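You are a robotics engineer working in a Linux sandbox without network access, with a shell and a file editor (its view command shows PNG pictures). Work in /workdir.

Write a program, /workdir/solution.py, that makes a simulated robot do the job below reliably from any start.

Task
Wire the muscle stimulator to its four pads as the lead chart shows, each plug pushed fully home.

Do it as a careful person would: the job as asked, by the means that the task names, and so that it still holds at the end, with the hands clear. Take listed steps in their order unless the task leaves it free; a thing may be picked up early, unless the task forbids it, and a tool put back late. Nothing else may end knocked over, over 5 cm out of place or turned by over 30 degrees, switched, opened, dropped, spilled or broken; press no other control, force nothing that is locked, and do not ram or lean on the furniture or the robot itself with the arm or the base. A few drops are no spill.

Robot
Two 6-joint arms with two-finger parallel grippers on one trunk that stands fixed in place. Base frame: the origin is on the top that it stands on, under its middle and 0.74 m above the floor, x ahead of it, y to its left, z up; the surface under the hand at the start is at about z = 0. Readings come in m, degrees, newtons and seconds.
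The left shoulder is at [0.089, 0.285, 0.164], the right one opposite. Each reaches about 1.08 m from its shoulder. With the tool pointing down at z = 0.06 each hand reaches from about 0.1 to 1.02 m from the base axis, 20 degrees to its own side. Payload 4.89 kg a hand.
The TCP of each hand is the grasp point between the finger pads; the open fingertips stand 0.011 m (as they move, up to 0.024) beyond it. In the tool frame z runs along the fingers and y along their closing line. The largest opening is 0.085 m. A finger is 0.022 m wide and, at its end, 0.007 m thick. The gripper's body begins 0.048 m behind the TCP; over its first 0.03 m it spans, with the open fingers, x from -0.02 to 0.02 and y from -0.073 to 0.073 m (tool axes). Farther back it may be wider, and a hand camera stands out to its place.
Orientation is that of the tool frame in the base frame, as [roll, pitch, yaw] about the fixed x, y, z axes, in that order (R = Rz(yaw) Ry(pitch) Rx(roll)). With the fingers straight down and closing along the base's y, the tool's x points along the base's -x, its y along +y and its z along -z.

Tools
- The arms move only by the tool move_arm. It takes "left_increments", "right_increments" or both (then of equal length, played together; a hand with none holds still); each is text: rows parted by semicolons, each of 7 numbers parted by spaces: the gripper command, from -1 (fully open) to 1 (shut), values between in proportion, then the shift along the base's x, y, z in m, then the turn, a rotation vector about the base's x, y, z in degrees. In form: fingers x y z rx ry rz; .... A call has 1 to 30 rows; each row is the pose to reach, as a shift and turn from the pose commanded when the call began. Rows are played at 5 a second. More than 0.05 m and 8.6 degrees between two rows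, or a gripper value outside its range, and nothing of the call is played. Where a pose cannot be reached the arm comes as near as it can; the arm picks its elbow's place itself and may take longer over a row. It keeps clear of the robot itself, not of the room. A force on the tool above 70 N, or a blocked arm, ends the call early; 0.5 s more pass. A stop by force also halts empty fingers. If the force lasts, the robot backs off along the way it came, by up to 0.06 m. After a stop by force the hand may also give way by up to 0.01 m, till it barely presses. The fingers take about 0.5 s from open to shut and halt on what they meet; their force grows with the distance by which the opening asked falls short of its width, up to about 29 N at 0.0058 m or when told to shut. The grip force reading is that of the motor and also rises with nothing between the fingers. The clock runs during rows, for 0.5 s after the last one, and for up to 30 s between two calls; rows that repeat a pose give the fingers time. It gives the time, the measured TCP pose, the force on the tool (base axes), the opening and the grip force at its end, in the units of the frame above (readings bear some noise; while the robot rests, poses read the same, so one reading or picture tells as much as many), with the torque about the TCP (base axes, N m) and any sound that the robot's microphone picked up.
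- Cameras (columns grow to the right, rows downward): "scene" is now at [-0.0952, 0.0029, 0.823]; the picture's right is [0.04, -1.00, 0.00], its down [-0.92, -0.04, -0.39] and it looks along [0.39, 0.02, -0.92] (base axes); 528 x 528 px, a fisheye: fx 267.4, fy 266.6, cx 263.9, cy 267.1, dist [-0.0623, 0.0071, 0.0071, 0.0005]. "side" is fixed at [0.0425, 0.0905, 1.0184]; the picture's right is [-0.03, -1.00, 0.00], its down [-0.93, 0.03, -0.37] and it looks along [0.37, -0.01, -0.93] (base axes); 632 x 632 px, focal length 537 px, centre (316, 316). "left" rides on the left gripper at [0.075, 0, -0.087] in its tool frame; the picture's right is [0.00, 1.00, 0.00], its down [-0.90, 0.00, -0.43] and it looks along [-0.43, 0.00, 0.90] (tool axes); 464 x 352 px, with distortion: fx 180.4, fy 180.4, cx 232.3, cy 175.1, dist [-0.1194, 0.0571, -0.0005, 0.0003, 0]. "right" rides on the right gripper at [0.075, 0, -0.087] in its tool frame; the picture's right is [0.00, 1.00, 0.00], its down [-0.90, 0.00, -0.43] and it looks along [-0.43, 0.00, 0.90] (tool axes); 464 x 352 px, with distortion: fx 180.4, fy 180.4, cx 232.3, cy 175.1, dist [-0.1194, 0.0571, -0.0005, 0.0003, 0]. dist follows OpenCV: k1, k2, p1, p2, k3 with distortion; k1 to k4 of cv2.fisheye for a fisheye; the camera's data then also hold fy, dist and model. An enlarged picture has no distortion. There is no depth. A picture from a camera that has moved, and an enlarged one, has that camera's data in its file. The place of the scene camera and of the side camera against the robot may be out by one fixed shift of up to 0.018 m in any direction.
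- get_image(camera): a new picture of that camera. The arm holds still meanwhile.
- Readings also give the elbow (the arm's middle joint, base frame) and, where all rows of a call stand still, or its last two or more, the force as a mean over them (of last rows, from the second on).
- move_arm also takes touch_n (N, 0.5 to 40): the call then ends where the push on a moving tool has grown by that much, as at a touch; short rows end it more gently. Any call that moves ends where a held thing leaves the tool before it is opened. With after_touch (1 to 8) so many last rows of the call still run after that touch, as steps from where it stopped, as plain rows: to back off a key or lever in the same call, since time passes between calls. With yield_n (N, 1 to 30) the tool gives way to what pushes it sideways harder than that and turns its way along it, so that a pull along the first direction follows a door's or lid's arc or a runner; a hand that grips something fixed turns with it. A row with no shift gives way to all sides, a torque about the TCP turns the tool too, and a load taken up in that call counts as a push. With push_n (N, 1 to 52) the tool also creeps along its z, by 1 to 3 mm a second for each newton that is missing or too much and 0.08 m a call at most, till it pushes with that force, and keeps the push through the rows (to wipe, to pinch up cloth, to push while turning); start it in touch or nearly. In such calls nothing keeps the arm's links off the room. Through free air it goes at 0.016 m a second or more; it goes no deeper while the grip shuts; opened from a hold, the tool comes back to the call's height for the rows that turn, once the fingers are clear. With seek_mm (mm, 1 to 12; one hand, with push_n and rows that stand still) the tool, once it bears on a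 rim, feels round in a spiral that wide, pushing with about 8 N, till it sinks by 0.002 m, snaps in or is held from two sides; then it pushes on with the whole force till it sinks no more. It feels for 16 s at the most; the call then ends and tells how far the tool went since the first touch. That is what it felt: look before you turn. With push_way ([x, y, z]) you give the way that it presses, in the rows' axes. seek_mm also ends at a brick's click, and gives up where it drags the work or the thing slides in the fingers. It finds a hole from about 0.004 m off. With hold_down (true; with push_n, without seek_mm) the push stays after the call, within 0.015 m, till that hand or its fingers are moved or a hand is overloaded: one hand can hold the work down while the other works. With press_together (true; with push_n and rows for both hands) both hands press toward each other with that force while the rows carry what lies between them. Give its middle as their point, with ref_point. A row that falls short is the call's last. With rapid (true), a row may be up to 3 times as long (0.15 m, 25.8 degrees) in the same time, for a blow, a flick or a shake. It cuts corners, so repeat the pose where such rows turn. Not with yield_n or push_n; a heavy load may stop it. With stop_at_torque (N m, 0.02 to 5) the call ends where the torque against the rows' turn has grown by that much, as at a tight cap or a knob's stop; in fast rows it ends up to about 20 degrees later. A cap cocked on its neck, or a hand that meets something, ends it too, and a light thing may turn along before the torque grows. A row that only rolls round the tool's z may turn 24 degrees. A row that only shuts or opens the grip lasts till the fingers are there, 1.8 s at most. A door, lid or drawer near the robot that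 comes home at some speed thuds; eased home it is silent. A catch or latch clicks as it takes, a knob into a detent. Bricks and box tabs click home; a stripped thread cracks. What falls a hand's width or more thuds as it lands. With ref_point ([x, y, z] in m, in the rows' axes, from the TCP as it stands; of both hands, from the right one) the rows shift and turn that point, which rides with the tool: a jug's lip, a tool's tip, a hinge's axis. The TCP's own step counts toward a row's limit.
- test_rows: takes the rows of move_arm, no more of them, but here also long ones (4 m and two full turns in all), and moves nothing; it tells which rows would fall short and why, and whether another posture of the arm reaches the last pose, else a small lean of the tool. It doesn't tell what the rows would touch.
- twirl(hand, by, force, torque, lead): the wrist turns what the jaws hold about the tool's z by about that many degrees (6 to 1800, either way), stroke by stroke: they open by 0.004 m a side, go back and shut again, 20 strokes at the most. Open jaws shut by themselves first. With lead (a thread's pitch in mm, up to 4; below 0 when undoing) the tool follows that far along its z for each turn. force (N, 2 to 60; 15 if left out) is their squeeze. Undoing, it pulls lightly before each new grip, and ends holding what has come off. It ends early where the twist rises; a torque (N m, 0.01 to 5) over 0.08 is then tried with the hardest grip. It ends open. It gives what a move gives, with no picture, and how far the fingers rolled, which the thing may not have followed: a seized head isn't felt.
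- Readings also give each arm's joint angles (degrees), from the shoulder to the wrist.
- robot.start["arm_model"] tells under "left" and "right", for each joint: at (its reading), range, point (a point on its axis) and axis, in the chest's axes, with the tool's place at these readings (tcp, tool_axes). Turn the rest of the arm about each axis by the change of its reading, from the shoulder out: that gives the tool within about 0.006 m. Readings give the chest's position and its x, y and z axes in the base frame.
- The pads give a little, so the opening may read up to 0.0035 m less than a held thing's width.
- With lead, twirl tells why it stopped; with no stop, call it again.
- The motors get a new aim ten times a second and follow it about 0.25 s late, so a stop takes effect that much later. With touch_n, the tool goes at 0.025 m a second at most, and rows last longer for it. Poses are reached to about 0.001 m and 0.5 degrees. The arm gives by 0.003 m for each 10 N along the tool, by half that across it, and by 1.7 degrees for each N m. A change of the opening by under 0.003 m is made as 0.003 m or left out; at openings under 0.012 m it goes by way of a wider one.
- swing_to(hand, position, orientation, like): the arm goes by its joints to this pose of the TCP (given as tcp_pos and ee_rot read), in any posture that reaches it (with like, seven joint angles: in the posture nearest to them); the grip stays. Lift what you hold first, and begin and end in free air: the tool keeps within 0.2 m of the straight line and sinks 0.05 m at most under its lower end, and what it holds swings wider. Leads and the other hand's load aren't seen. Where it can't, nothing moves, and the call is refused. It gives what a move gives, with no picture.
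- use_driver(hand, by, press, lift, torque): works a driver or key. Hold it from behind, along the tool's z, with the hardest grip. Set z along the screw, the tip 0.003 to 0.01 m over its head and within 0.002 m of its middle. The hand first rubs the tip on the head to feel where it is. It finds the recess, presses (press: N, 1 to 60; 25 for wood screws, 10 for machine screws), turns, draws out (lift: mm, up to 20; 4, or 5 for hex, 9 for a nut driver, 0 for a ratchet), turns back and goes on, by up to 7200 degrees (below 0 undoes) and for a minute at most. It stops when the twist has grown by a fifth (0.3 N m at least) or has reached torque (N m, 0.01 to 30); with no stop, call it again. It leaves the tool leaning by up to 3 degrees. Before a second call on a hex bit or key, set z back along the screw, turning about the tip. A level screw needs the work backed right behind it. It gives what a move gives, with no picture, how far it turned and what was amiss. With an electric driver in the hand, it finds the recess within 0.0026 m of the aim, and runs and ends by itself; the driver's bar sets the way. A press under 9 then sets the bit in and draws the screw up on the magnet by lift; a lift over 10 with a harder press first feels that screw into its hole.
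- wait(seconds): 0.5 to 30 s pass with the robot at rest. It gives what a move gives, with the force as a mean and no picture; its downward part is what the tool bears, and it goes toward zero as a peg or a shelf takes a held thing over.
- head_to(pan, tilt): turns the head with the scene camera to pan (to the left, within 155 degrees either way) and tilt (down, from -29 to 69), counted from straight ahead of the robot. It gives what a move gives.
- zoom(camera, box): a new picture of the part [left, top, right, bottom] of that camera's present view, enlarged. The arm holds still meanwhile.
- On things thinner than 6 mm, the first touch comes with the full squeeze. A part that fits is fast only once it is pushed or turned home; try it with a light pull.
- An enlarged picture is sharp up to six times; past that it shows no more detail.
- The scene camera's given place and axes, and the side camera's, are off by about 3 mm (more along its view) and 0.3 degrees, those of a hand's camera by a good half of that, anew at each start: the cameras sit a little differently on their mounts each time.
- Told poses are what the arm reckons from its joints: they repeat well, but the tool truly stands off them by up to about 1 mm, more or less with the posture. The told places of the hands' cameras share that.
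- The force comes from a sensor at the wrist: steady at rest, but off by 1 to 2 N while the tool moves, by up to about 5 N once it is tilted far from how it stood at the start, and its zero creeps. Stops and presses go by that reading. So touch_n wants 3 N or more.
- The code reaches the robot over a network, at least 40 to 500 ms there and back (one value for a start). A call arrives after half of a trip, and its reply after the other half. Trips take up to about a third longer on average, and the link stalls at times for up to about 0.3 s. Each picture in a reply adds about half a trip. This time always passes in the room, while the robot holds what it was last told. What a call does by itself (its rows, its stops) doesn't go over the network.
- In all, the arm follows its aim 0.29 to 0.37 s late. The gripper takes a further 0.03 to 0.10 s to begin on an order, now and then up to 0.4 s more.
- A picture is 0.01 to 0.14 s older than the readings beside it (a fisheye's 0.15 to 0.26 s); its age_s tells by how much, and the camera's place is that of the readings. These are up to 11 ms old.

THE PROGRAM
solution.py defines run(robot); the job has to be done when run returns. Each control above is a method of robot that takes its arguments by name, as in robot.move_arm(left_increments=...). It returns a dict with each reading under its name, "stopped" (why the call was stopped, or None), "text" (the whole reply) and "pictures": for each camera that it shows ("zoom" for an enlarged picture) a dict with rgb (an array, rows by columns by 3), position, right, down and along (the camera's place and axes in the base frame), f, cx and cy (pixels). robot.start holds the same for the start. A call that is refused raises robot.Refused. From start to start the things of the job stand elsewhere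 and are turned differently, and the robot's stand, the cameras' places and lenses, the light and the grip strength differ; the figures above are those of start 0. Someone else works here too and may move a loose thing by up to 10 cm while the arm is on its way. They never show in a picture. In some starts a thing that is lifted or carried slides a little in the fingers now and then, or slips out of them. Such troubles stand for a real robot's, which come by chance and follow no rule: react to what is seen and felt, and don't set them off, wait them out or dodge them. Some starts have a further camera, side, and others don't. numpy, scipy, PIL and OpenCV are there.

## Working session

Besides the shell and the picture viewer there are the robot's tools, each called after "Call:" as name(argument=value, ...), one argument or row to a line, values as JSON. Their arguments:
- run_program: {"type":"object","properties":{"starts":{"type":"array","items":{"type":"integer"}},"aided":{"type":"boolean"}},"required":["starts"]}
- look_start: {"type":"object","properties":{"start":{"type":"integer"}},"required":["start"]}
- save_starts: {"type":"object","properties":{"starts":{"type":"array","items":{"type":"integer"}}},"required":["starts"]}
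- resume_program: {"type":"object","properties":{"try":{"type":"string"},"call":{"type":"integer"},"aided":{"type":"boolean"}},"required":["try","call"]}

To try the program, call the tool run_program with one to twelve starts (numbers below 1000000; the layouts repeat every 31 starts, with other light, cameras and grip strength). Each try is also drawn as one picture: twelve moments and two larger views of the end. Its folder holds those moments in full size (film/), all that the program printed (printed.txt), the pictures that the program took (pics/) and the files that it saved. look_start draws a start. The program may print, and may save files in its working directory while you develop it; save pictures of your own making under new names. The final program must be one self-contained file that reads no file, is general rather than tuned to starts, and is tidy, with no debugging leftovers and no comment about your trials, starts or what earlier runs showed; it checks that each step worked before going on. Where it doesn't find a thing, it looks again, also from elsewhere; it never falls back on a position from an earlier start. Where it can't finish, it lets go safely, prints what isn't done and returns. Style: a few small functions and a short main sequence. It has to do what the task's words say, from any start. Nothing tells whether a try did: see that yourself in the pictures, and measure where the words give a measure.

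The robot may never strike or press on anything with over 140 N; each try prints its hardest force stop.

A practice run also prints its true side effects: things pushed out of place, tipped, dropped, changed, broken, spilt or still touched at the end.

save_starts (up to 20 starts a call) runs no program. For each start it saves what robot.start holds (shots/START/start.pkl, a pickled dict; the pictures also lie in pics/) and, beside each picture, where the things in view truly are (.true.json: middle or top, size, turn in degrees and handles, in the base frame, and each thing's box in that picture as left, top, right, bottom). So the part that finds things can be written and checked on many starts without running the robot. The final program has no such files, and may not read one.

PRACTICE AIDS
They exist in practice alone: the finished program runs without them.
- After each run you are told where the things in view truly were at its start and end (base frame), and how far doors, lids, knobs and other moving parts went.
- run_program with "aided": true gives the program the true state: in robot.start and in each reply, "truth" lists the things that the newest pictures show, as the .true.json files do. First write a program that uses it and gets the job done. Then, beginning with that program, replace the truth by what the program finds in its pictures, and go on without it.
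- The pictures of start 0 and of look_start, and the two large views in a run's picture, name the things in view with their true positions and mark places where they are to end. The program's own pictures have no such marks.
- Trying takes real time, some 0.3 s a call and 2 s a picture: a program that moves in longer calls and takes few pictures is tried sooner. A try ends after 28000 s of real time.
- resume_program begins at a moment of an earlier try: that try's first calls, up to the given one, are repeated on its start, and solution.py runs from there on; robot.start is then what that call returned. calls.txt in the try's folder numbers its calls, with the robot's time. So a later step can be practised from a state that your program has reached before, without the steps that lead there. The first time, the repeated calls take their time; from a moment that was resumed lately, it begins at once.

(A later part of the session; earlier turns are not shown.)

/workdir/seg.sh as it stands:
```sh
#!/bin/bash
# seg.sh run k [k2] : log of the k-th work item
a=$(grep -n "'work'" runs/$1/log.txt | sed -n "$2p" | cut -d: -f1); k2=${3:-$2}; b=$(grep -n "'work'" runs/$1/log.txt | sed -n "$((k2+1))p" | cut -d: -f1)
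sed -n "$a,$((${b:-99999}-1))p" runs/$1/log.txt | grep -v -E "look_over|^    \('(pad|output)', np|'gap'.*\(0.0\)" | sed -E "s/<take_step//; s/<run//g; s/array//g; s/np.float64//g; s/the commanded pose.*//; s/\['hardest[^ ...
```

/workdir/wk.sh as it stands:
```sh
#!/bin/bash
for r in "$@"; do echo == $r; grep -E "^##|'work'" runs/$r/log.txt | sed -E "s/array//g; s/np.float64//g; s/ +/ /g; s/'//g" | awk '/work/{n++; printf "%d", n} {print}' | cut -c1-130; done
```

Call:
run_program(
  starts=[63,72,75,46,49,231,98,99,78,112,54,58],
)

```text
start 63: the program ran to its end; ended at 1015 s after 475 calls; force stops 0; side effects: none; picture: runs/059_start63/film.png
truly, at the start (base frame, m): red lead middle [0.443, 0.005, 0.002]; red plug middle [0.294, 0.0, 0.006], turned -79.0 degrees; red plug middle [0.303, -0.045, 0.006], turned -79.0 degrees; blue lead middle [0.286, -0.086, 0.002]; blue plug middle [0.136, -0.079, 0.006], turned -84.0 degrees; blue plug middle [0.142, -0.125, 0.006], turned -84.0 degrees; yellow lead middle [0.248, 0.668, 0.002]; yellow plug middle [0.109, 0.613, 0.006], turned -60.0 degrees; yellow plug middle [0.133, 0.573, 0.006], turned -60.0 degrees; green lead middle [0.38, 0.563, 0.002]; green plug middle [0.238, 0.594, 0.006], turned -102.0 degrees; green plug middle [0.229, 0.55, 0.006], turned -102.0 degrees; lead chart middle [0.548, 0.214, 0.089], turned -82.0 degrees; pad board middle [0.329, 0.163, 0.014], turned -85.0 degrees; clear tube middle [0.345, -0.225, 0.064], turned 180.0 degrees; muscle stimulator middle [0.369, 0.42, 0.037], turned -80.0 degrees
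truly, at the end (base frame, m): red lead middle [0.269, 0.333, 0.024]; red plug middle [0.291, 0.471, 0.036], turned -80.0 degrees; red plug middle [0.288, 0.204, 0.04], turned -37.0 degrees; blue lead middle [0.258, 0.241, 0.031]; blue plug middle [0.37, 0.121, 0.04], turned -175.0 degrees; blue plug middle [0.299, 0.428, 0.036], turned -79.0 degrees; yellow lead middle [0.268, 0.261, 0.05]; yellow plug middle [0.296, 0.115, 0.04], turned 88.0 degrees; yellow plug middle [0.307, 0.384, 0.036], turned -80.0 degrees; green lead middle [0.286, 0.2, 0.029]; green plug middle [0.362, 0.211, 0.04], turned -31.0 degrees; green plug middle [0.315, 0.341, 0.036], turned 100.0 degrees
green lead: the left arm did not get there: stopped in row 5 (left hand): the held thing left the tool; the commanded pose is now the measured one

start 72: the program ran to its end; ended at 952 s after 441 calls; force stops 0; side effects: none; picture: runs/059_start72/film.png
truly, at the start (base frame, m): red lead middle [0.502, -0.214, 0.002]; red plug middle [0.353, -0.201, 0.006], turned -86.0 degrees; red plug middle [0.357, -0.247, 0.006], turned -86.0 degrees; blue lead middle [0.463, -0.289, 0.002]; blue plug middle [0.313, -0.283, 0.006], turned -84.0 degrees; blue plug middle [0.319, -0.328, 0.006], turned -84.0 degrees; yellow lead middle [0.398, 0.402, 0.002]; yellow plug middle [0.28, 0.493, 0.006], turned -119.0 degrees; yellow plug middle [0.257, 0.453, 0.006], turned -119.0 degrees; green lead middle [0.268, 0.283, 0.002]; green plug middle [0.122, 0.252, 0.006], turned -87.0 degrees; lead chart middle [0.578, 0.022, 0.089], turned -72.0 degrees; muscle stimulator middle [0.371, 0.191, 0.038], turned -96.0 degrees; leaflet middle [0.881, -0.23, 0.133], turned 90.0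 degrees; pad board middle [0.207, -0.01, 0.014], turned -91.0 degrees
truly, at the end (base frame, m): red lead middle [0.276, 0.124, 0.066]; red plug middle [0.171, 0.036, 0.04], turned 152.0 degrees; red plug middle [0.31, 0.261, 0.036], turned -95.0 degrees; blue lead middle [0.227, 0.079, 0.047]; blue plug middle [0.306, 0.217, 0.036], turned 85.0 degrees; blue plug middle [0.243, -0.056, 0.04], turned -65.0 degrees; yellow lead middle [0.161, 0.077, 0.031]; yellow plug middle [0.169, -0.054, 0.04], turned 155.0 degrees; yellow plug middle [0.302, 0.173, 0.036], turned 85.0 degrees; green lead middle [0.32, 0.115, 0.082]; green plug middle [0.298, 0.13, 0.036], turned -96.0 degrees
green lead: the green plug is not where it should be

start 75: the program ran to its end; ended at 1415 s after 556 calls; force stops 0; side effects: stim unit was pushed out of place; picture: runs/059_start75/film.png
truly, at the start (base frame, m): red lead middle [0.284, 0.053, 0.003]; red plug middle [0.151, 0.12, 0.006], turned -107.0 degrees; red plug middle [0.137, 0.075, 0.006], turned -107.0 degrees; blue lead middle [0.352, 0.022, 0.002]; blue plug middle [0.207, 0.057, 0.006], turned -95.0 degrees; blue plug middle [0.203, 0.011, 0.006], turned -95.0 degrees; yellow lead middle [0.257, 0.631, 0.004]; yellow plug middle [0.121, 0.688, 0.006], turned -105.0 degrees; yellow plug middle [0.11, 0.643, 0.006], turned -105.0 degrees; green lead middle [0.407, 0.706, 0.002]; green plug middle [0.273, 0.64, 0.006], turned -55.0 degrees; green plug middle [0.299, 0.603, 0.006], turned -55.0 degrees; clear tube middle [0.345, -0.175, 0.064], turned 180.0 degrees; pad board middle [0.285, 0.228, 0.014], turned -88.0 degrees; clear tube middle [0.345, -0.235, 0.064], turned 180.0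 degrees; yellow ball middle [0.265, -0.175, 0.017], turned 180.0 degrees
truly, at the end (base frame, m): red lead middle [0.31, 0.102, 0.041]; red plug middle [0.217, 0.109, 0.04], turned -53.0 degrees; red plug middle [0.229, 0.113, 0.05], turned -179.0 degrees; blue lead middle [0.336, 0.028, 0.055]; blue plug middle [0.28, 0.011, 0.04], turned 148.0 degrees; blue plug middle [0.273, 0.106, 0.051], turned 176.0 degrees; yellow lead middle [0.266, 0.084, 0.067]; yellow plug middle [0.316, 0.099, 0.051], turned -1.0 degrees; yellow plug middle [0.206, 0.02, 0.04], turned 66.0 degrees; green lead middle [0.309, 0.052, 0.044]; green plug middle [0.36, 0.097, 0.05], turned 171.0 degrees; green plug middle [0.291, 0.099, 0.04], turned -22.0 degrees
yellow lead: the yellow plug is not in the fingers
yellow lead: it is not in the fingers
yellow lead: there is no room to move it
no lead can be worked on
yellow lead: there is no room to move it
no lead can be worked on
yellow lead: there is no room to move it
no lead can be worked on
yellow lead: there is no room to move it
no lead can be worked on
yellow lead: there is no room to move it
no lead can be worked on
yellow lead: there is no room to move it
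no lead can be worked on
Not done: the yellow lead into output 3

start 46: the program ran to its end; ended at 1120 s after 459 calls; force stops 0; side effects: none; picture: runs/059_start46/film.png
truly, at the start (base frame, m): red lead middle [0.483, -0.08, 0.002]; red plug middle [0.36, 0.005, 0.006], turned -116.0 degrees; red plug middle [0.34, -0.036, 0.006], turned -116.0 degrees; blue lead middle [0.252, -0.068, 0.002]; blue plug middle [0.121, 0.003, 0.006], turned -110.0 degrees; blue plug middle [0.105, -0.04, 0.006], turned -110.0 degrees; yellow lead middle [0.381, 0.745, 0.002]; yellow plug middle [0.25, 0.674, 0.006], turned -53.0 degrees; yellow plug middle [0.278, 0.638, 0.006], turned -53.0 degrees; green lead middle [0.375, 0.57, 0.002]; green plug middle [0.228, 0.595, 0.006], turned -91.0 degrees; green plug middle [0.227, 0.55, 0.006], turned -91.0 degrees; pad board middle [0.299, 0.154, 0.014], turned -91.0 degrees; lead chart middle [0.598, 0.264, 0.089], turned -86.0 degrees; clear tube middle [0.345, -0.225, 0.064], turned 180.0 degrees; yellow ball middle [0.265, -0.225, 0.017], turned 180.0 degrees
truly, at the end (base frame, m): red lead middle [0.3, 0.336, 0.076]; red plug middle [0.289, 0.464, 0.036], turned 94.0 degrees; red plug middle [0.262, 0.2, 0.04], turned 110.0 degrees; blue lead middle [0.274, 0.226, 0.031]; blue plug middle [0.293, 0.42, 0.036], turned 94.0 degrees; blue plug middle [0.335, 0.109, 0.04], turned -82.0 degrees; yellow lead middle [0.207, 0.254, 0.033]; yellow plug middle [0.261, 0.11, 0.04], turned -97.0 degrees; yellow plug middle [0.296, 0.376, 0.036], turned 94.0 degrees; green lead middle [0.257, 0.201, 0.028]; green plug middle [0.3, 0.332, 0.036], turned 94.0 degrees; green plug middle [0.336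, 0.199, 0.04], turned -103.0 degrees

start 49: the program ran to its end; ended at 1047 s after 485 calls; force stops 0; side effects: none; picture: runs/059_start49/film.png
truly, at the start (base frame, m): red lead middle [0.369, 0.107, 0.002]; red plug middle [0.221, 0.087, 0.006], turned -73.0 degrees; red plug middle [0.234, 0.043, 0.006], turned -73.0 degrees; blue lead middle [0.328, -0.097, 0.002]; blue plug middle [0.209, -0.016, 0.006], turned -126.0 degrees; blue plug middle [0.182, -0.053, 0.006], turned -126.0 degrees; yellow lead middle [0.385, 0.761, 0.002]; yellow plug middle [0.243, 0.715, 0.006], turned -63.0 degrees; yellow plug middle [0.264, 0.674, 0.006], turned -63.0 degrees; green lead middle [0.372, 0.539, 0.002]; green plug middle [0.231, 0.543, 0.006], turned -97.0 degrees; green plug middle [0.225, 0.498, 0.006], turned -97.0 degrees; clear tube middle [0.345, -0.225, 0.064], turned 180.0 degrees; lead chart middle [0.587, 0.203, 0.089], turned -101.0 degrees; muscle stimulator middle [0.404, 0.408, 0.037], turned -83.0 degrees; clear tube middle [0.345, -0.285, 0.064], turned 180.0 degrees
truly, at the end (base frame, m): red lead middle [0.248, 0.397, 0.029]; red plug middle [0.33, 0.463, 0.036], turned 96.0 degrees; red plug middle [0.197, 0.288, 0.04], turned -6.0 degrees; blue lead middle [0.286, 0.329, 0.045]; blue plug middle [0.263, 0.193, 0.04], turned -56.0 degrees; blue plug middle [0.335, 0.42, 0.036], turned -83.0 degrees; yellow lead middle [0.292, 0.258, 0.056]; yellow plug middle [0.19, 0.198, 0.04], turned 92.0 degrees; yellow plug middle [0.341, 0.376, 0.036], turned 97.0 degrees; green lead middle [0.291, 0.383, 0.039]; green plug middle [0.346, 0.332, 0.036], turned -83.0 degrees; green plug middle [0.27, 0.283,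 0.04], turned 0.0 degrees
green lead: it is not in the fingers
green lead: it is not in the fingers

start 231: the program ran to its end; ended at 1489 s after 582 calls; force stops 0; side effects: none; picture: runs/059_start231/film.png
truly, at the start (base frame, m): red lead middle [0.239, 0.173, 0.013]; red plug middle [0.121, 0.124, 0.006], turned -58.0 degrees; red plug middle [0.146, 0.085, 0.006], turned -58.0 degrees; blue lead middle [0.401, -0.006, 0.002]; blue plug middle [0.253, -0.025, 0.006], turned -74.0 degrees; blue plug middle [0.266, -0.069, 0.006], turned -74.0 degrees; yellow lead middle [0.278, 0.602, 0.002]; yellow plug middle [0.151, 0.68, 0.006], turned -113.0 degrees; yellow plug middle [0.133, 0.637, 0.006], turned -113.0 degrees; green lead middle [0.289, 0.464, 0.002]; green plug middle [0.185, 0.571, 0.006], turned -127.0 degrees; green plug middle [0.158, 0.535, 0.006], turned -127.0 degrees; clear tube middle [0.345, -0.175, 0.064], turned 180.0 degrees; lead chart middle [0.487, 0.278, 0.089], turned -83.0 degrees; pad board middle [0.272, 0.195, 0.014], turned -87.0 degrees; clear tube middle [0.345, -0.235, 0.064], turned 180.0 degrees
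truly, at the end (base frame, m): red lead middle [0.181, 0.408, 0.034]; red plug middle [0.233, 0.238, 0.04], turned -2.0 degrees; red plug middle [0.29, 0.513, 0.036], turned 80.0 degrees; blue lead middle [0.255, 0.31, 0.034]; blue plug middle [0.282, 0.469, 0.036], turned 81.0 degrees; blue plug middle [0.311, 0.152, 0.04], turned -80.0 degrees; yellow lead middle [0.248, 0.301, 0.044]; yellow plug middle [0.275, 0.426, 0.036], turned 97.0 degrees; yellow plug middle [0.238, 0.148, 0.04], turned -78.0 degrees; green lead middle [-0.084, -0.211, -0.009]; green plug middle [-0.008, -0.235, 0.006], turned 92.0 degrees; green plug middle [-0.038, -0.188, 0.006], turned 50.0 degrees
red lead: something lies in the way of the fingers
red lead: a cord lies across its plug
red lead: something lies in the way of the fingers
green lead: it is not in the fingers
green lead: it is not in the fingers
green lead: it is not in view
no lead can be worked on
green lead: it is not in view
no lead can be worked on
green lead: it is not in view
no lead can be worked on
green lead: it is not in view
no lead can be worked on
green lead: it is not in view
no lead can be worked on
green lead: it is not in view
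no lead can be worked on
Not done: the green lead into pad A, the green lead into output 4

start 98: the program ran to its end; ended at 1383 s after 584 calls; force stops 0; side effects: none; picture: runs/059_start98/film.png
truly, at the start (base frame, m): red lead middle [0.409, -0.076, 0.002]; red plug middle [0.283, 0.004, 0.006], turned -113.0 degrees; red plug middle [0.264, -0.038, 0.006], turned -113.0 degrees; blue lead middle [0.305, -0.141, 0.002]; blue plug middle [0.172, -0.099, 0.006], turned -115.0 degrees; blue plug middle [0.153, -0.141, 0.006], turned -115.0 degrees; yellow lead middle [0.306, 0.641, 0.002]; yellow plug middle [0.164, 0.686, 0.006], turned -99.0 degrees; yellow plug middle [0.157, 0.641, 0.006], turned -99.0 degrees; green lead middle [0.474, 0.59, 0.002]; green plug middle [0.325, 0.58, 0.006], turned -78.0 degrees; green plug middle [0.335, 0.536, 0.006], turned -78.0 degrees; lead chart middle [0.499, 0.282, 0.089], turned -108.0 degrees; pad board middle [0.236, 0.157, 0.014], turned -85.0 degrees; clear tube middle [0.345, -0.225, 0.064], turned 180.0 degrees; muscle stimulator middle [0.317, 0.397, 0.037], turned -88.0 degrees
truly, at the end (base frame, m): red lead middle [0.188, 0.257, 0.054]; red plug middle [0.276, 0.443, 0.036], turned 101.0 degrees; red plug middle [0.194, 0.198, 0.04], turned -70.0 degrees; blue lead middle [0.224, 0.242, 0.055]; blue plug middle [0.285, 0.399, 0.036], turned 103.0 degrees; blue plug middle [0.276, 0.115, 0.04], turned 170.0 degrees; yellow lead middle [0.186, 0.235, 0.061]; yellow plug middle [0.293, 0.356, 0.036], turned -79.0 degrees; yellow plug middle [0.202, 0.108, 0.04], turned 142.0 degrees; green lead middle [0.268, 0.294, 0.032]; green plug middle [0.301, 0.313, 0.036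], turned 100.0 degrees; green plug middle [0.267, 0.205, 0.04], turned 93.0 degrees
green lead: there is no room to hold the stimulator

start 99: the program ran to its end; ended at 942 s after 463 calls; force stops 0; side effects: none; picture: runs/059_start99/film.png
truly, at the start (base frame, m): red lead middle [0.207, 0.025, 0.002]; red plug middle [0.103, 0.129, 0.006], turned -122.0 degrees; red plug middle [0.072, 0.095, 0.006], turned -129.0 degrees; blue lead middle [0.305, -0.044, 0.003]; blue plug middle [0.16, 0.007, 0.006], turned -99.0 degrees; blue plug middle [0.159, -0.041, 0.006], turned -107.0 degrees; yellow lead middle [0.459, 0.841, 0.002]; yellow plug middle [0.309, 0.837, 0.006], turned -80.0 degrees; yellow plug middle [0.318, 0.792, 0.006], turned -80.0 degrees; green lead middle [0.326, 0.636, 0.002]; green plug middle [0.187, 0.659, 0.006], turned -106.0 degrees; green plug middle [0.175, 0.616, 0.006], turned -106.0 degrees; clear tube middle [0.295, -0.125, 0.064], turned 180.0 degrees; clear tube middle [0.295, -0.185, 0.064], turned 180.0 degrees; lead chart middle [0.491, 0.314, 0.089], turned -83.0 degrees; clear tube middle [0.295, -0.245, 0.064], turned 180.0 degrees
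truly, at the end (base frame, m): red lead middle [0.248, 0.466, 0.05]; red plug middle [0.219, 0.296, 0.04], turned -44.0 degrees; red plug middle [0.303, 0.571, 0.036], turned 73.0 degrees; blue lead middle [0.289, 0.371, 0.073]; blue plug middle [0.289, 0.203, 0.04], turned 163.0 degrees; blue plug middle [0.29, 0.529, 0.036], turned -107.0 degrees; yellow lead middle [0.234, 0.339, 0.067]; yellow plug middle [0.215, 0.206, 0.04], turned 78.0 degrees; yellow plug middle [0.278, 0.487, 0.036], turned -107.0 degrees; green lead middle [0.236, 0.323, 0.058]; green plug middle [0.265, 0.445, 0.036], turned 73.0 degrees; green plug middle [0.294, 0.292, 0.04], turned -23.0 degrees

start 78: the program ran to its end; ended at 1038 s after 479 calls; force stops 0; side effects: none; picture: runs/059_start78/film.png
truly, at the start (base frame, m): red lead middle [0.299, 0.023, 0.002]; red plug middle [0.147, 0.016, 0.006], turned -60.0 degrees; red plug middle [0.17, -0.024, 0.006], turned -60.0 degrees; blue lead middle [0.346, -0.136, 0.002]; blue plug middle [0.209, -0.106, 0.006], turned -109.0 degrees; blue plug middle [0.194, -0.15, 0.006], turned -109.0 degrees; yellow lead middle [0.286, 0.632, 0.002]; yellow plug middle [0.147, 0.576, 0.006], turned -59.0 degrees; yellow plug middle [0.171, 0.537, 0.006], turned -59.0 degrees; green lead middle [0.292, 0.54, 0.002]; green plug middle [0.154, 0.484, 0.006], turned -59.0 degrees; green plug middle [0.177, 0.445, 0.006], turned -59.0 degrees; lead chart middle [0.505, 0.253, 0.089], turned -102.0 degrees; pad board middle [0.305, 0.16, 0.014], turned -90.0 degrees; clear tube middle [0.345, -0.225, 0.064], turned 180.0 degrees; clear tube middle [0.345, -0.285, 0.064], turned 180.0 degrees
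truly, at the end (base frame, m): red lead middle [0.258, 0.384, 0.037]; red plug middle [0.274, 0.46, 0.036], turned 83.0 degrees; red plug middle [0.259, 0.199, 0.04], turned 11.0 degrees; blue lead middle [0.301, 0.294, 0.082]; blue plug middle [0.269, 0.417, 0.036], turned -97.0 degrees; blue plug middle [0.338, 0.114, 0.04], turned -84.0 degrees; yellow lead middle [0.201, 0.241, 0.038]; yellow plug middle [0.264, 0.109, 0.04], turned 87.0 degrees; yellow plug middle [0.264, 0.373, 0.036], turned 86.0 degrees; green lead middle [0.325, 0.301, 0.054]; green plug middle [0.333, 0.203, 0.04], turned 73.0 degrees; green plug middle [0.259, 0.329, 0.036], turned 84.0 degrees

start 112: the program ran to its end; ended at 1039 s after 483 calls; force stops 0; side effects: none; picture: runs/059_start112/film.png
truly, at the start (base frame, m): red lead middle [0.379, -0.029, 0.002]; red plug middle [0.232, -0.051, 0.006], turned -73.0 degrees; red plug middle [0.245, -0.095, 0.006], turned -73.0 degrees; blue lead middle [0.229, -0.163, 0.002]; blue plug middle [0.084, -0.127, 0.006], turned -95.0 degrees; blue plug middle [0.081, -0.173, 0.006], turned -95.0 degrees; yellow lead middle [0.464, 0.561, 0.002]; yellow plug middle [0.326, 0.62, 0.006], turned -104.0 degrees; yellow plug middle [0.315, 0.575, 0.006], turned -104.0 degrees; green lead middle [0.354, 0.493, 0.002]; green plug middle [0.225, 0.499, 0.006], turned -111.0 degrees; green plug middle [0.208, 0.457, 0.006], turned -111.0 degrees; lead chart middle [0.546, 0.176, 0.089], turned -101.0 degrees; pad board middle [0.23, 0.103, 0.014], turned -99.0 degrees; muscle stimulator middle [0.306, 0.354, 0.037], turned -90.0 degrees; clear tube middle [0.295, -0.275, 0.064], turned 180.0 degrees
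truly, at the end (base frame, m): red lead middle [0.222, 0.305, 0.03]; red plug middle [0.199, 0.154, 0.04], turned -83.0 degrees; red plug middle [0.288, 0.422, 0.036], turned -95.0 degrees; blue lead middle [0.283, 0.22, 0.071]; blue plug middle [0.258, 0.053, 0.04], turned 161.0 degrees; blue plug middle [0.283, 0.378, 0.036], turned -96.0 degrees; yellow lead middle [0.163, 0.209, 0.046]; yellow plug middle [0.185, 0.065, 0.04], turned 48.0 degrees; yellow plug middle [0.278, 0.335, 0.036], turned -104.0 degrees; green lead middle [0.252, 0.255, 0.033]; green plug middle [0.272, 0.142, 0.04], turned -119.0 degrees; green plug middle [0.274, 0.291, 0.036], turned -96.0 degrees
green lead: it is not in the fingers

start 54: the program ran to its end; ended at 839 s after 443 calls; force stops 0; side effects: none; picture: runs/059_start54/film.png
truly, at the start (base frame, m): red lead middle [0.373, -0.062, 0.002]; red plug middle [0.228, -0.028, 0.006], turned -95.0 degrees; red plug middle [0.224, -0.073, 0.006], turned -95.0 degrees; blue lead middle [0.204, -0.116, 0.002]; blue plug middle [0.064, -0.059, 0.006], turned -96.0 degrees; blue plug middle [0.059, -0.105, 0.006], turned -96.0 degrees; yellow lead middle [0.309, 0.591, 0.003]; yellow plug middle [0.177, 0.663, 0.006], turned -104.0 degrees; yellow plug middle [0.163, 0.619, 0.006], turned -110.0 degrees; green lead middle [0.318, 0.605, 0.004]; green plug middle [0.177, 0.565, 0.006], turned -70.0 degrees; green plug middle [0.189, 0.525, 0.006], turned -71.0 degrees; lead chart middle [0.533, 0.224, 0.089], turned -98.0 degrees; muscle stimulator middle [0.34, 0.343, 0.037], turned -97.0 degrees
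truly, at the end (base frame, m): red lead middle [0.214, 0.321, 0.025]; red plug middle [0.145, 0.214, 0.04], turned 7.0 degrees; red plug middle [0.285, 0.417, 0.036], turned -98.0 degrees; blue lead middle [0.158, 0.246, 0.031]; blue plug middle [0.222, 0.128, 0.04], turned 130.0 degrees; blue plug middle [0.279, 0.374, 0.036], turned -97.0 degrees; yellow lead middle [0.16, 0.183, 0.066]; yellow plug middle [0.273, 0.33, 0.036], turned 83.0 degrees; yellow plug middle [0.149, 0.124, 0.04], turned 35.0 degrees; green lead middle [0.234, 0.319, 0.025]; green plug middle [0.219, 0.218, 0.04], turned -27.0 degrees; green plug middle [0.268, 0.286, 0.036], turned -97.0 degrees

start 58: the program ran to its end; ended at 920 s after 397 calls; force stops 0; side effects: none; picture: runs/059_start58/film.png
truly, at the start (base frame, m): red lead middle [0.285, 0.163, 0.002]; red plug middle [0.157, 0.086, 0.006], turned -50.0 degrees; red plug middle [0.187, 0.051, 0.006], turned -50.0 degrees; blue lead middle [0.388, -0.031, 0.002]; blue plug middle [0.241, -0.003, 0.006], turned -92.0 degrees; blue plug middle [0.239, -0.049, 0.006], turned -92.0 degrees; yellow lead middle [0.461, 0.753, 0.002]; yellow plug middle [0.314, 0.779, 0.006], turned -91.0 degrees; yellow plug middle [0.313, 0.733, 0.006], turned -91.0 degrees; green lead middle [0.311, 0.585, 0.002]; green plug middle [0.173, 0.529, 0.006], turned -59.0 degrees; green plug middle [0.196, 0.489, 0.006], turned -59.0 degrees; clear tube middle [0.345, -0.175, 0.064], turned 180.0 degrees; lead chart middle [0.621, 0.321, 0.089], turned -92.0 degrees; leaflet middle [0.881, 0.02, 0.133], turned 90.0 degrees; pad board middle [0.367, 0.217, 0.016], turned -90.0 degrees
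truly, at the end (base frame, m): red lead middle [0.249, 0.383, 0.031]; red plug middle [0.311, 0.52, 0.036], turned -81.0 degrees; red plug middle [0.326, 0.258, 0.04], turned 130.0 degrees; blue lead middle [0.288, 0.292, 0.03]; blue plug middle [0.407, 0.174, 0.04], turned 171.0 degrees; blue plug middle [0.317, 0.476, 0.036], turned -81.0 degrees; yellow lead middle [0.299, 0.325, 0.048]; yellow plug middle [0.323, 0.433, 0.036], turned -82.0 degrees; yellow plug middle [0.333, 0.168, 0.04], turned 100.0 degrees; green lead middle [0.332, 0.356, 0.025]; green plug middle [0.4, 0.264, 0.04], turned -18.0 degrees; green plug middle [0.33, 0.389, 0.036], turned 98.0 degrees
```

```bash
cd /workdir; ./wk.sh 059_start75 059_start231 | grep -v "no lead can\|not in view\|no room to move" | cut -c1-170
```

```text
== 059_start75
1 (work, yellow, [pad, output], move_lead, ([ 0.177 , 0.6715, 0. , 160. ]), )
2 (work, red, [pad, output], plug_in, ([ 0.153, 0.118, 0. , 160. ]), (pad, left, 48))
3 (work, red, [output], plug_in, ([ 0.1365, 0.07 , 0. , 160. ]), (output, left, 7))
4 (work, blue, [pad, output], plug_in, ([ 0.21 , 0.0565, 0. , 180. ]), (pad, left, 48))
5 (work, blue, [output], plug_in, ([ 0.207, 0.007, 0. , 180. ]), (output, left, -5))
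6 (work, green, [pad, output], move_lead, ([ 0.4995, 0.748 , 0. , 80. ]), )
7 (work, green, [pad, output], plug_in, ([ 0.204, -0.017, 0. , 180. ]), (pad, left, 48))
8 (work, green, [output], plug_in, ([ 0.1845, 0.046 , 0. , 220. ]), (output, right, 7))
9 (work, yellow, [pad, output], move_lead, ([ 0.3825, -0.035 , 0. , 90. ]), )
10 (work, yellow, [pad, output], plug_in, ([ 0.2355, 0.0685, 0. , 180. ]), (pad, right, 48))
11 (work, yellow, [output], plug_in, ([ 0.249 , -0.0215, 0. , 300. ]), (output, right, 7))
## yellow lead: the yellow plug is not in the fingers
12 (work, yellow, [output], tug_cord, ([0.2065, 0.0171, 0.028 ]), [])
13 (work, yellow, [output], tug_cord, ([0.2065, 0.0171, 0.028 ]), [])
## yellow lead: it is not in the fingers
14 (work, yellow, [output], tug_cord, ([0.2065, 0.0171, 0.028 ]), [])
15 (work, yellow, [output], tug_cord, ([0.2065, 0.0171, 0.028 ]), [])
16 (work, yellow, [output], tug_cord, ([0.2065, 0.0171, 0.028 ]), [])
## Not done: the yellow lead into output 3
== 059_start231
1 (work, red, [pad, output], slide_back, ([0.334, 0.442, 0. , 3. ]), ((0.019999999999999997),))
2 (work, red, [pad, output], move_lead, ([ 0.1515, 0.1435, 0. , 40. ]), )
3 (work, green, [pad, output], move_lead, ([ 0.225, 0.484, 0. , 140. ]), )
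4 (work, yellow, [pad, output], move_lead, ([ 0.2025, 0.658 , 0. , 150. ]), )
5 (work, red, [pad, output], plug_in, ([ 0.135, 0.055, 0. , 240. ]), (pad, right, 48))
## red lead: something lies in the way of the fingers
6 (work, red, [pad, output], plug_in, ([ 0.126, 0.055, 0. , 240. ]), (pad, right, 55))
## red lead: a cord lies across its plug
7 (work, red, [pad, output], plug_in, ([ 0.123, 0.115, 0. , 250. ]), (pad, right, 36))
## red lead: something lies in the way of the fingers
8 (work, red, [pad, output], move_lead, ([ 0.1575, 0.2905, 0. , 130. ]), )
9 (work, red, [pad, output], plug_in, ([ 0.201 , 0.0175, 0. , 160. ]), (pad, left, 42))
10 (work, red, [output], plug_in, ([ 0.267 , 0.0085, 0. , 240. ]), (output, left, 7))
11 (work, green, [pad, output], move_lead, ([ 0.0195, 0.0745, 0. , 110. ]), )
## green lead: it is not in the fingers
12 (work, green, [pad, output], move_lead, ([ 0.009 , 0.1165, 0. , 130. ]), )
## green lead: it is not in the fingers
13 (work, green, [pad, output], move_lead, ([0.0135, 0.1495, 0. , 0. ]), )
14 (work, green, [pad, output], move_lead, ([ 0.2835, 0.1975, 0.008 , 90. ]), )
15 (work, green, [pad, output], move_lead, ([0.1545, 0.1135, 0. , 0. ]), )
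16 (work, blue, [pad, output], plug_in, ([ 0.273 , -0.0755, 0. , 190. ]), (pad, left, 36))
17 (work, blue, [output], plug_in, ([ 0.2505, -0.0185, 0. , 230. ]), (output, left, -5))
18 (work, yellow, [pad, output], move_lead, ([ 0.4785, 0.6415, 0. , 50. ]), )
19 (work, yellow, [pad, output], plug_in, ([ 0.366, -0.029, 0. , 190. ]), (pad, left, 36))
20 (work, yellow, [output], plug_in, ([ 0.2805, 0.022 , 0. , 280. ]), (output, left, -12))
## Not done: the green lead into pad A, the green lead into output 4
```

View /workdir/runs/059_start75/film.png

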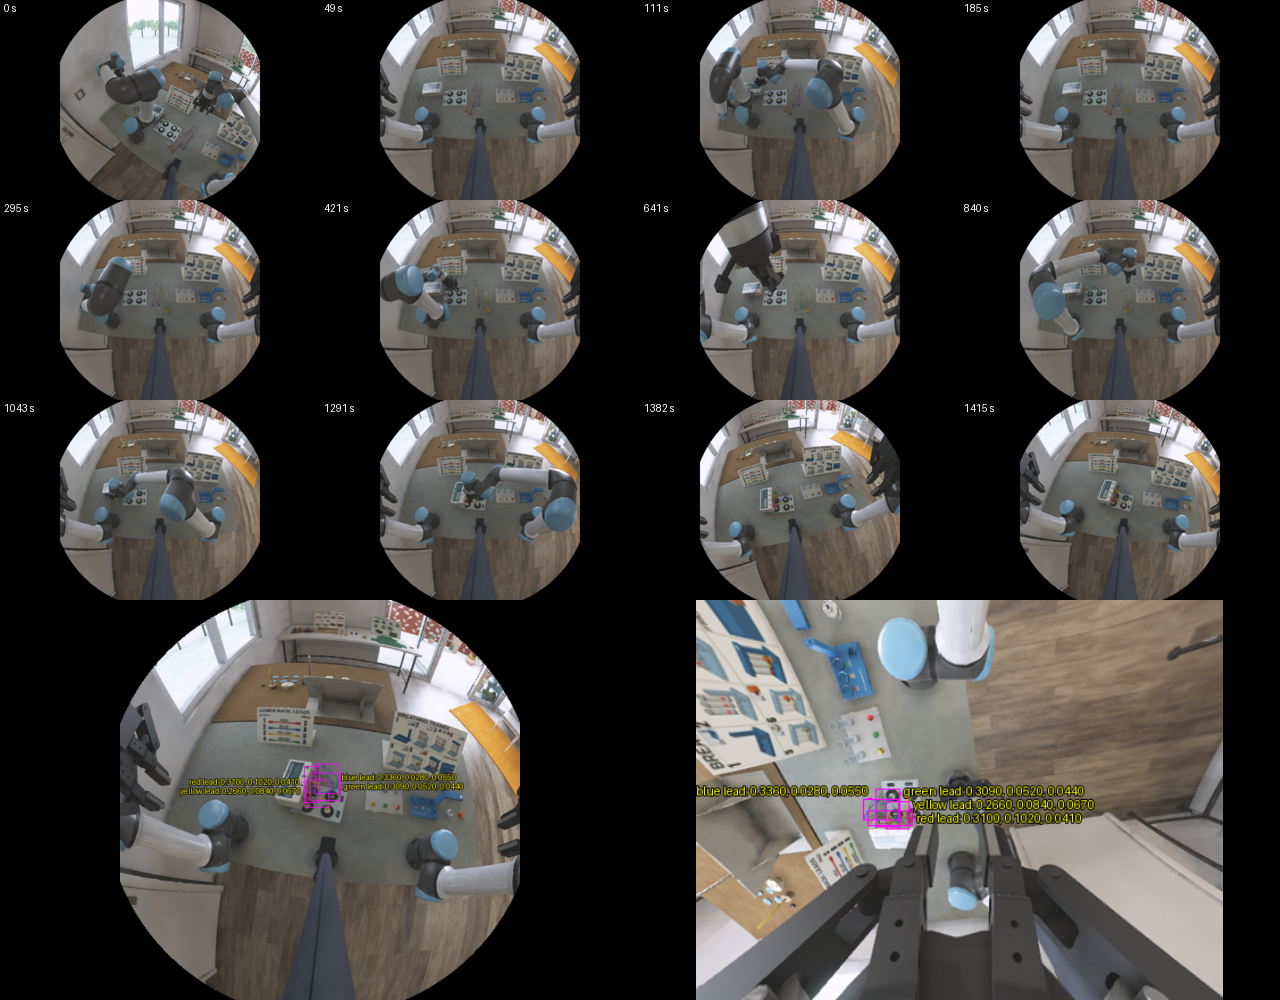

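```bash
cd /workdir; W=220 ./seg.sh 059_start75 11 | grep -v "('plug'\|('aside'"
```

```text
 ('work', 'yellow', ['output'], 'plug_in', ([ 0.249 , -0.0215, 0. , 300. ]), ('output', 'right', 7))
376 t948 travel<pick_plug<plug_in r [ 0.2394 -0.0048 0.1147] [180, -7, -60] F [-0.4, 0.5, 0.8] w 0.0256 0.0 
377 z099 look<sight<pick_plug right real 1259
378 t951 come_down<pick_plug<plug_in r [ 0.2432 -0.0112 0.0472] [180, -7, -60] F [-0.6, 0.3, 1.0] w 0.0256 0.1 
379 t953 come_down<pick_plug<plug_in r [ 0.2439 -0.0121 0.025 ] [-180, -7, -60] F [-0.8, 0.1, 1.7] w 0.0256 0.0 
380 z100 look<pick_plug<plug_in right real 1262
 ('hold', ([ 0.006 , -0. , 0.0192]), ([0.9959, 0. , 0.0905]))
381 t955 grip<take<pick_plug r [ 0.2439 -0.0121 0.0255] [-180, -7, -60] F [-0.1, 0.0, 2.5] w 0.012 28.1 
382 t957 pick_plug<plug_in r [ 0.2439 -0.0123 0.105 ] [-180, -7, -60] F [0.3, 0.5, -0.1] w 0.012 28.0 
383 z101 look<check_hold<pick_plug right real 1267
384 t963 travel<carry<plug_in r [0.32 0.3715 0.2116] [-155, -5, 1] F [0.7, -0.6, 0.9] w 0.0116 27.5 
385 t965 travel<carry<plug_in r [0.3239 0.39 0.1851] [-155, -5, 1] F [0.9, -0.7, 1.2] w 0.0116 28.0 
386 z102 look<carry<plug_in right real 1280
 ('flat', (1.0), ([ 0.3632, 0.4578, 0.0017, 2.048 , -0.1244, -0.0333]))
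387 t968 take_aim<plug_in r [0.2974 0.4252 0.1223] [-155, -5, 0] F [0.8, -0.4, 1.3] w 0.0116 27.6 
388 z103 look<take_aim<plug_in right real 1288
 ('flat', (1.0), ([ 0.3629, 0.4573, 0.0021, 2.0696, -0.2836, -0.1456]))
389 z104 look<check_hold<plug_in right real 1290
390 t972 approach<plug_in r [0.2671 0.4235 0.0545] [-155, -5, 0] F [0.7, -0.8, 1.0] w 0.0116 28.1 
391 t974 find_hole<plug_in r [0.2679 0.4237 0.0544] [-155, -5, 0] F [0.0, -0.4, 0.5] w 0.0116 28.7 
392 t978 find_hole<plug_in r [0.2765 0.4239 0.0547] [-155, -5, 0] F [-1.8, -0.5, 0.8] w 0.0116 27.6 row 13 (right hand): TOUCH; the
 ('peck', (0, 0), 3.5, (([ 0.0062, -0.0009, 0.0193]), ([0.9959, 0. , 0.0905])))
393 t983 travel<brace<push_home l [0.4231 0.3593 0.1976] [166, -30, -176] F [-0.4, -1.4, 0.9] w 0.0 22.3 
394 t984 travel<brace<push_home l [0.4362 0.3593 0.1643] [166, -33, -176] F [-0.5, -1.1, 1.1] w 0.0 22.5 
395 t986 brace<push_home<plug_in l [0.4036 0.3714 0.1153] [166, -33, -176] F [-0.6, -1.3, 1.0] w 0.0 22.6 
396 t989 bear_down<push_home<plug_in l [0.4047 0.3714 0.1013] [166, -33, -176] F [-6.2, -0.4, 38.7] w 0.0 22.4 
397 t991 bear_down<push_home<plug_in l [0.4043 0.3713 0.1015] [166, -32, -176] F [6.4, -1.4, 37.1] w 0.0 22.1 
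398 t993 bear_down<push_home<plug_in l [0.4039 0.3709 0.1015] [166, -32, -176] F [11.2, -1.3, 39.0] w 0.0 22.4 
399 t996 push<push_home<plug_in r [0.2839 0.4241 0.0546] [-155, -4, 0] F [-0.1, 2.0, -2.3] w 0.0116 28.4 oF [7.7, -2.1, 38.0] row 11 (right hand): TOUCH; the
 ('pushed', 10.8, ([-3.1792, -0.1239, 0.221 ]))
400 t997 grip<push_home<plug_in r [0.2826 0.4236 0.0549] [-155, -5, 0] F [0.3, -1.1, 0.1] w 0.0168 0.4 oF [8.3, -2.4, 38.3] 
401 t1001 grip<push_home<plug_in r [0.2813 0.4231 0.0559] [-155, -4, 0] F [-3.9, -3.9, 1.8] w 0.0112 27.9 oF [8.4, -3.0, 38.1] 
402 t1004 bear_down<push_home<plug_in l [0.4036 0.3699 0.1007] [166, -32, -176] F [9.0, -1.7, 39.6] w 0.0 22.3 
403 t1006 bear_down<push_home<plug_in l [0.4029 0.3697 0.1009] [166, -32, -176] F [10.8, -1.8, 38.9] w 0.0 22.5 
404 t1008 push<push_home<plug_in r [0.2818 0.4232 0.0557] [-155, -3, 0] F [-2.8, -4.0, 0.9] w 0.0116 27.1 oF [10.0, -2.1, 39.3] row 7 (right hand): the held thing left the tool; 
 ('pushed', 8.4, ([-5.6054, 0.2634, -0.7804]))
405 t1010 grip<push_home<plug_in r [0.2825 0.4242 0.0556] [-155, -3, 0] F [1.2, -0.9, 0.4] w 0.0172 0.1 oF [10.2, -2.8, 39.2] 
406 t1016 grip<push_home<plug_in r [0.2815 0.4238 0.056 ] [-155, -3, 0] F [-2.2, -2.8, 1.9] w 0.0112 28.0 oF [8.1, -3.5, 37.5] 
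407 t1019 bear_down<push_home<plug_in l [0.4018 0.3694 0.1004] [166, -32, -176] F [8.2, -3.9, 38.0] w 0.0 22.5 oF [-5.7, -6.5, 10.5] 
408 t1020 bear_down<push_home<plug_in l [0.4017 0.3692 0.1003] [166, -32, -176] F [8.6, 1.3, 39.1] w 0.0 22.6 oF [-6.1, -7.4, 10.9] 
409 t1022 bear_down<push_home<plug_in l [0.4016 0.3692 0.1004] [166, -32, -176] F [11.7, -1.9, 38.7] w 0.0 22.4 oF [-5.9, -7.2, 10.9] 
410 t1026 push<push_home<plug_in r [0.2854 0.4236 0.0613] [-155, -2, 1] F [-28.6, -11.6, 12.4] w 0.0024 23.8 oF [11.7, -1.7, 38.8] 
411 t1027 push<push_home<plug_in r [0.2847 0.4237 0.0622] [-155, -2, 1] F [-2.6, -2.8, 3.6] w 0.0024 27.2 oF [11.6, -1.9, 39.5] 
 ('pushed', 10.7, ([-3.2383, -3.0582, -5.9149]))
412 t1028 ease_off<push_home<plug_in l [0.3936 0.3691 0.1146] [166, -32, -176] F [-0.1, -1.4, 0.1] w 0.0 22.6 
413 t1030 ease_off<push_home<plug_in l [0.4256 0.3565 0.1632] [166, -32, -176] F [-0.7, -1.1, 0.5] w 0.0 22.6 
414 t1035 rise<retire<push_home l [0.4256 0.3568 0.26 ] [166, -32, -176] F [-0.5, -0.6, 0.1] w 0.0 22.5 
415 t1040 travel<retire<push_home l [-0.0396 0.2138 0.6723] [-180, 0, 100] F [0.2, -0.1, -1.0] w 0.0 22.0 
416 t1042 plug_in r [0.2705 0.4232 0.0597] [-154, -5, 0] F [7.1, -2.5, 9.6] w 0.0028 23.6 
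417 t1045 plug_in r [0.2672 0.4234 0.0998] [-155, -5, 0] F [0.8, -0.5, -0.2] w 0.0024 28.3 
418 t1046 take_aim<plug_in r [0.2978 0.4245 0.1211] [-155, -5, 0] F [-0.9, 0.1, -1.0] w 0.0024 28.2 
419 z105 look<take_aim<plug_in right real 1499
 ('flat', (0.99), ([ 0.3636, 0.4583, 0.0023, 1.1392, -0.2897, -0.1377]))
## yellow lead: the yellow plug is not in the fingers
420 t1048 put_back<withdraw r [0.2968 0.4254 0.1489] [-155, -5, 0] F [-1.3, 2.1, -6.4] w 0.0024 28.0 
421 t1054 travel<put_back<withdraw r [ 0.2418 -0.0161 0.1104] [-176, -6, -60] F [1.5, 4.7, -0.3] w 0.0024 27.8 
422 t1055 travel<put_back<withdraw r [ 0.2442 -0.0122 0.065 ] [-180, -7, -60] F [-0.1, 0.3, 1.1] w 0.0024 27.8 
423 t1058 put_back<withdraw r [ 0.2443 -0.0101 0.0364] [-179, -7, -60] F [0.3, 3.8, 2.5] w 0.0024 28.0 row 8 (right hand): TOUCH; the 
424 t1059 grip<release<let_go r [ 0.2424 -0.0128 0.0361] [-180, -7, -60] F [-2.9, -2.7, 1.9] w 0.026 0.1 
425 t1061 let_go<withdraw r [ 0.2403 -0.0071 0.1554] [-180, -7, -60] F [-0.2, 0.4, -0.5] w 0.0264 0.4 
426 t1063 grip<release<let_go l [-0.0394 0.2134 0.6721] [-180, 0, 100] F [0.3, -0.1, -1.2] w 0.026 0.1 
427 t1065 let_go<withdraw l [-0.0397 0.2137 0.7347] [-180, 0, 100] F [0.0, -0.8, -0.9] w 0.026 0.1 
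428 t1070 rise<retire<withdraw r [ 0.2401 -0.0073 0.2598] [-180, -7, -60] F [0.2, 0.0, -0.1] w 0.0264 0.1 
429 t1074 travel<retire<withdraw r [-0.0402 -0.2151 0.6718] [179, 0, -100] F [0.0, -0.1, -0.4] w 0.0264 0.0 
430 t1076 travel<retire<withdraw l [-0.039 0.2139 0.672 ] [-180, 0, 100] F [-0.4, -0.6, -0.3] w 0.026 0.1 
 ('state', {'red': ['pad', 'output'], 'blue': ['pad', 'output'], 'yellow': ['pad'], 'green': ['pad', 'output']})
```

```bash
cd /workdir; W=200 ./seg.sh 059_start231 3 | head -40;  python sv.py 059_start231 4 5 11 13 14 15 16 17
```

```text
 ('work', 'green', ['pad', 'output'], 'move_lead', ([ 0.225, 0.484, 0. , 140. ]), '')
62 t170 travel<pinch<move_lead l [0.3171 0.4218 0.1872] [177, -20, 153] F [-1.0, -0.5, 0.2] w 0.0201 0.0 
63 t172 travel<pinch<move_lead l [0.259 0.4716 0.1083] [-180, -24, 160] F [-0.7, -0.7, -0.5] w 0.0201 0.2 
64 z024 look<sight<pinch left real 291
65 t174 come_down<pinch<move_lead l [0.229 0.4832 0.0456] [-180, -24, 166] F [-1.5, -0.2, 0.4] w 0.0201 0.0 
66 t177 come_down<pinch<move_lead l [0.2247 0.4838 0.0266] [-180, -24, 166] F [-1.3, -0.3, 4.9] w 0.0201 0.0 
67 z025 look<pinch<move_lead left real 295
68 t179 grip<take<pinch l [0.225 0.4836 0.0265] [-180, -24, 166] F [0.6, -1.2, 6.5] w 0.0021 39.5 
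69 t180 pinch<move_lead l [0.2247 0.4837 0.0296] [-180, -24, 166] F [1.3, -1.1, -0.8] w 0.0021 39.7 
70 t186 travel<tip_up<move_lead r [0.3164 0.2142 0.312 ] [158, 3, -154] F [0.7, -0.9, -0.3] w 0.0 32.0 
71 t189 travel<tip_up<move_lead r [0.3284 0.3481 0.1998] [145, -25, 171] F [0.6, -1.8, -0.8] w 0.0 32.4 
72 z026 look<tip_up<move_lead right real 328
 ('flat', (0.93), ([ 0.3448, 0.4422, 0.0002, -8.484 , 0.0593, 0.1567]))
73 t191 tip_up<move_lead r [0.3304 0.3483 0.1198] [145, -25, 172] F [0.3, -1.7, -0.8] w 0.0 31.1 
74 t194 bear_down<tip_up<move_lead r [0.3305 0.3465 0.0974] [143, -25, 173] F [-8.7, -12.4, 46.3] w 0.0 32.3 
75 t197 tip_up<move_lead r [0.3295 0.3358 0.0971] [140, -24, 174] F [0.4, 22.2, 47.5] w 0.0 32.3 
76 t204 move_lead l [0.2669 0.476 0.1684] [-180, -21, 166] F [-0.5, 0.3, -1.0] w 0.0015 39.4 oF [0.8, 21.8, 47.8] 
77 t212 move_lead l [0.2879 0.4785 0.3378] [180, -13, 166] F [-1.2, 0.2, -0.1] w 0.0015 40.0 oF [0.7, 22.4, 47.3] 
78 t220 move_lead l [0.3083 0.4819 0.5064] [-180, -5, 166] F [-0.8, 0.5, -0.2] w 0.0015 39.7 oF [1.7, 23.6, 46.8] 
79 t226 move_lead l [0.322 0.4841 0.6186] [180, 0, 166] F [-0.5, -0.1, 0.8] w 0.0015 40.4 oF [1.9, 23.6, 47.0] 
80 t228 move_lead r [0.3304 0.3393 0.0975] [143, -25, 173] F [-10.3, -18.3, 51.7] w 0.0 32.1 
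81 t230 ease_off<move_lead r [0.3297 0.3431 0.1062] [145, -25, 172] F [-0.2, -1.4, -0.8] w 0.0 32.6 
82 t232 ease_off<move_lead r [0.3457 0.3059 0.1506] [145, -25, 172] F [1.1, -1.3, -0.4] w 0.0 32.3 
83 t238 travel<retire<move_lead r [ 0.168 -0.013 0.6239] [164, 6, -153] F [0.0, -0.4, 0.1] w 0.0 32.0 
84 t242 travel<retire<move_lead r [-0.0399 -0.2136 0.6719] [-180, 0, -100] F [0.3, -0.2, 0.4] w 0.0 32.6 
85 t247 move_lead l [0.1451 0.0267 0.5529] [180, 0, -108] F [-0.6, 0.4, 0.5] w 0.0015 39.6 
86 t252 move_lead l [0.1106 0.1377 0.2457] [-180, 0, -90] F [-1.0, 0.1, 0.2] w 0.0015 39.6 
87 t256 move_lead l [0.1702 0.0267 0.0365] [-180, 0, -90] F [-0.8, 0.3, 0.9] w 0.0015 40.6 
88 t257 grip<release<let_go l [0.1703 0.0266 0.0356] [-180, 0, -90] F [-0.8, -0.1, 0.4] w 0.0264 0.1 
89 t259 let_go<move_lead l [0.1702 0.027 0.156 ] [-180, 0, -90] F [-0.8, -0.1, 0.4] w 0.0264 0.1 
90 t261 grip<release<let_go r [-0.0399 -0.2138 0.672 ] [-180, 0, -100] F [0.1, -0.4, 0.4] w 0.0261 0.0 
91 t263 let_go<withdraw r [-0.0398 -0.2138 0.7346] [-180, 0, -100] F [0.5, 0.6, 1.0] w 0.0261 0.2 
92 t264 travel<retire<withdraw r [-0.0397 -0.2138 0.6719] [180, 0, -100] F [0.4, 0.5, 0.4] w 0.0261 0.1 
93 t270 travel<retire<withdraw l [0.0571 0.1318 0.6103] [-179, 2, 147] F [-0.2, 0.1, 0.7] w 0.0264 0.0 
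94 t273 travel<retire<withdraw l [-0.0402 0.2137 0.6723] [180, 0, 100] F [-0.5, 0.3, 0.6] w 0.0264 0.0 
 ('landing', 'left', ([ 0.2025, 0.658 , 0. , 150. ]), (0, 0), (0.058764122365499716), (([0.215, 0.66 , 0. , 0. ]), 180))
 ('state', {'red': [], 'blue': [], 'yellow': [], 'green': []})
```

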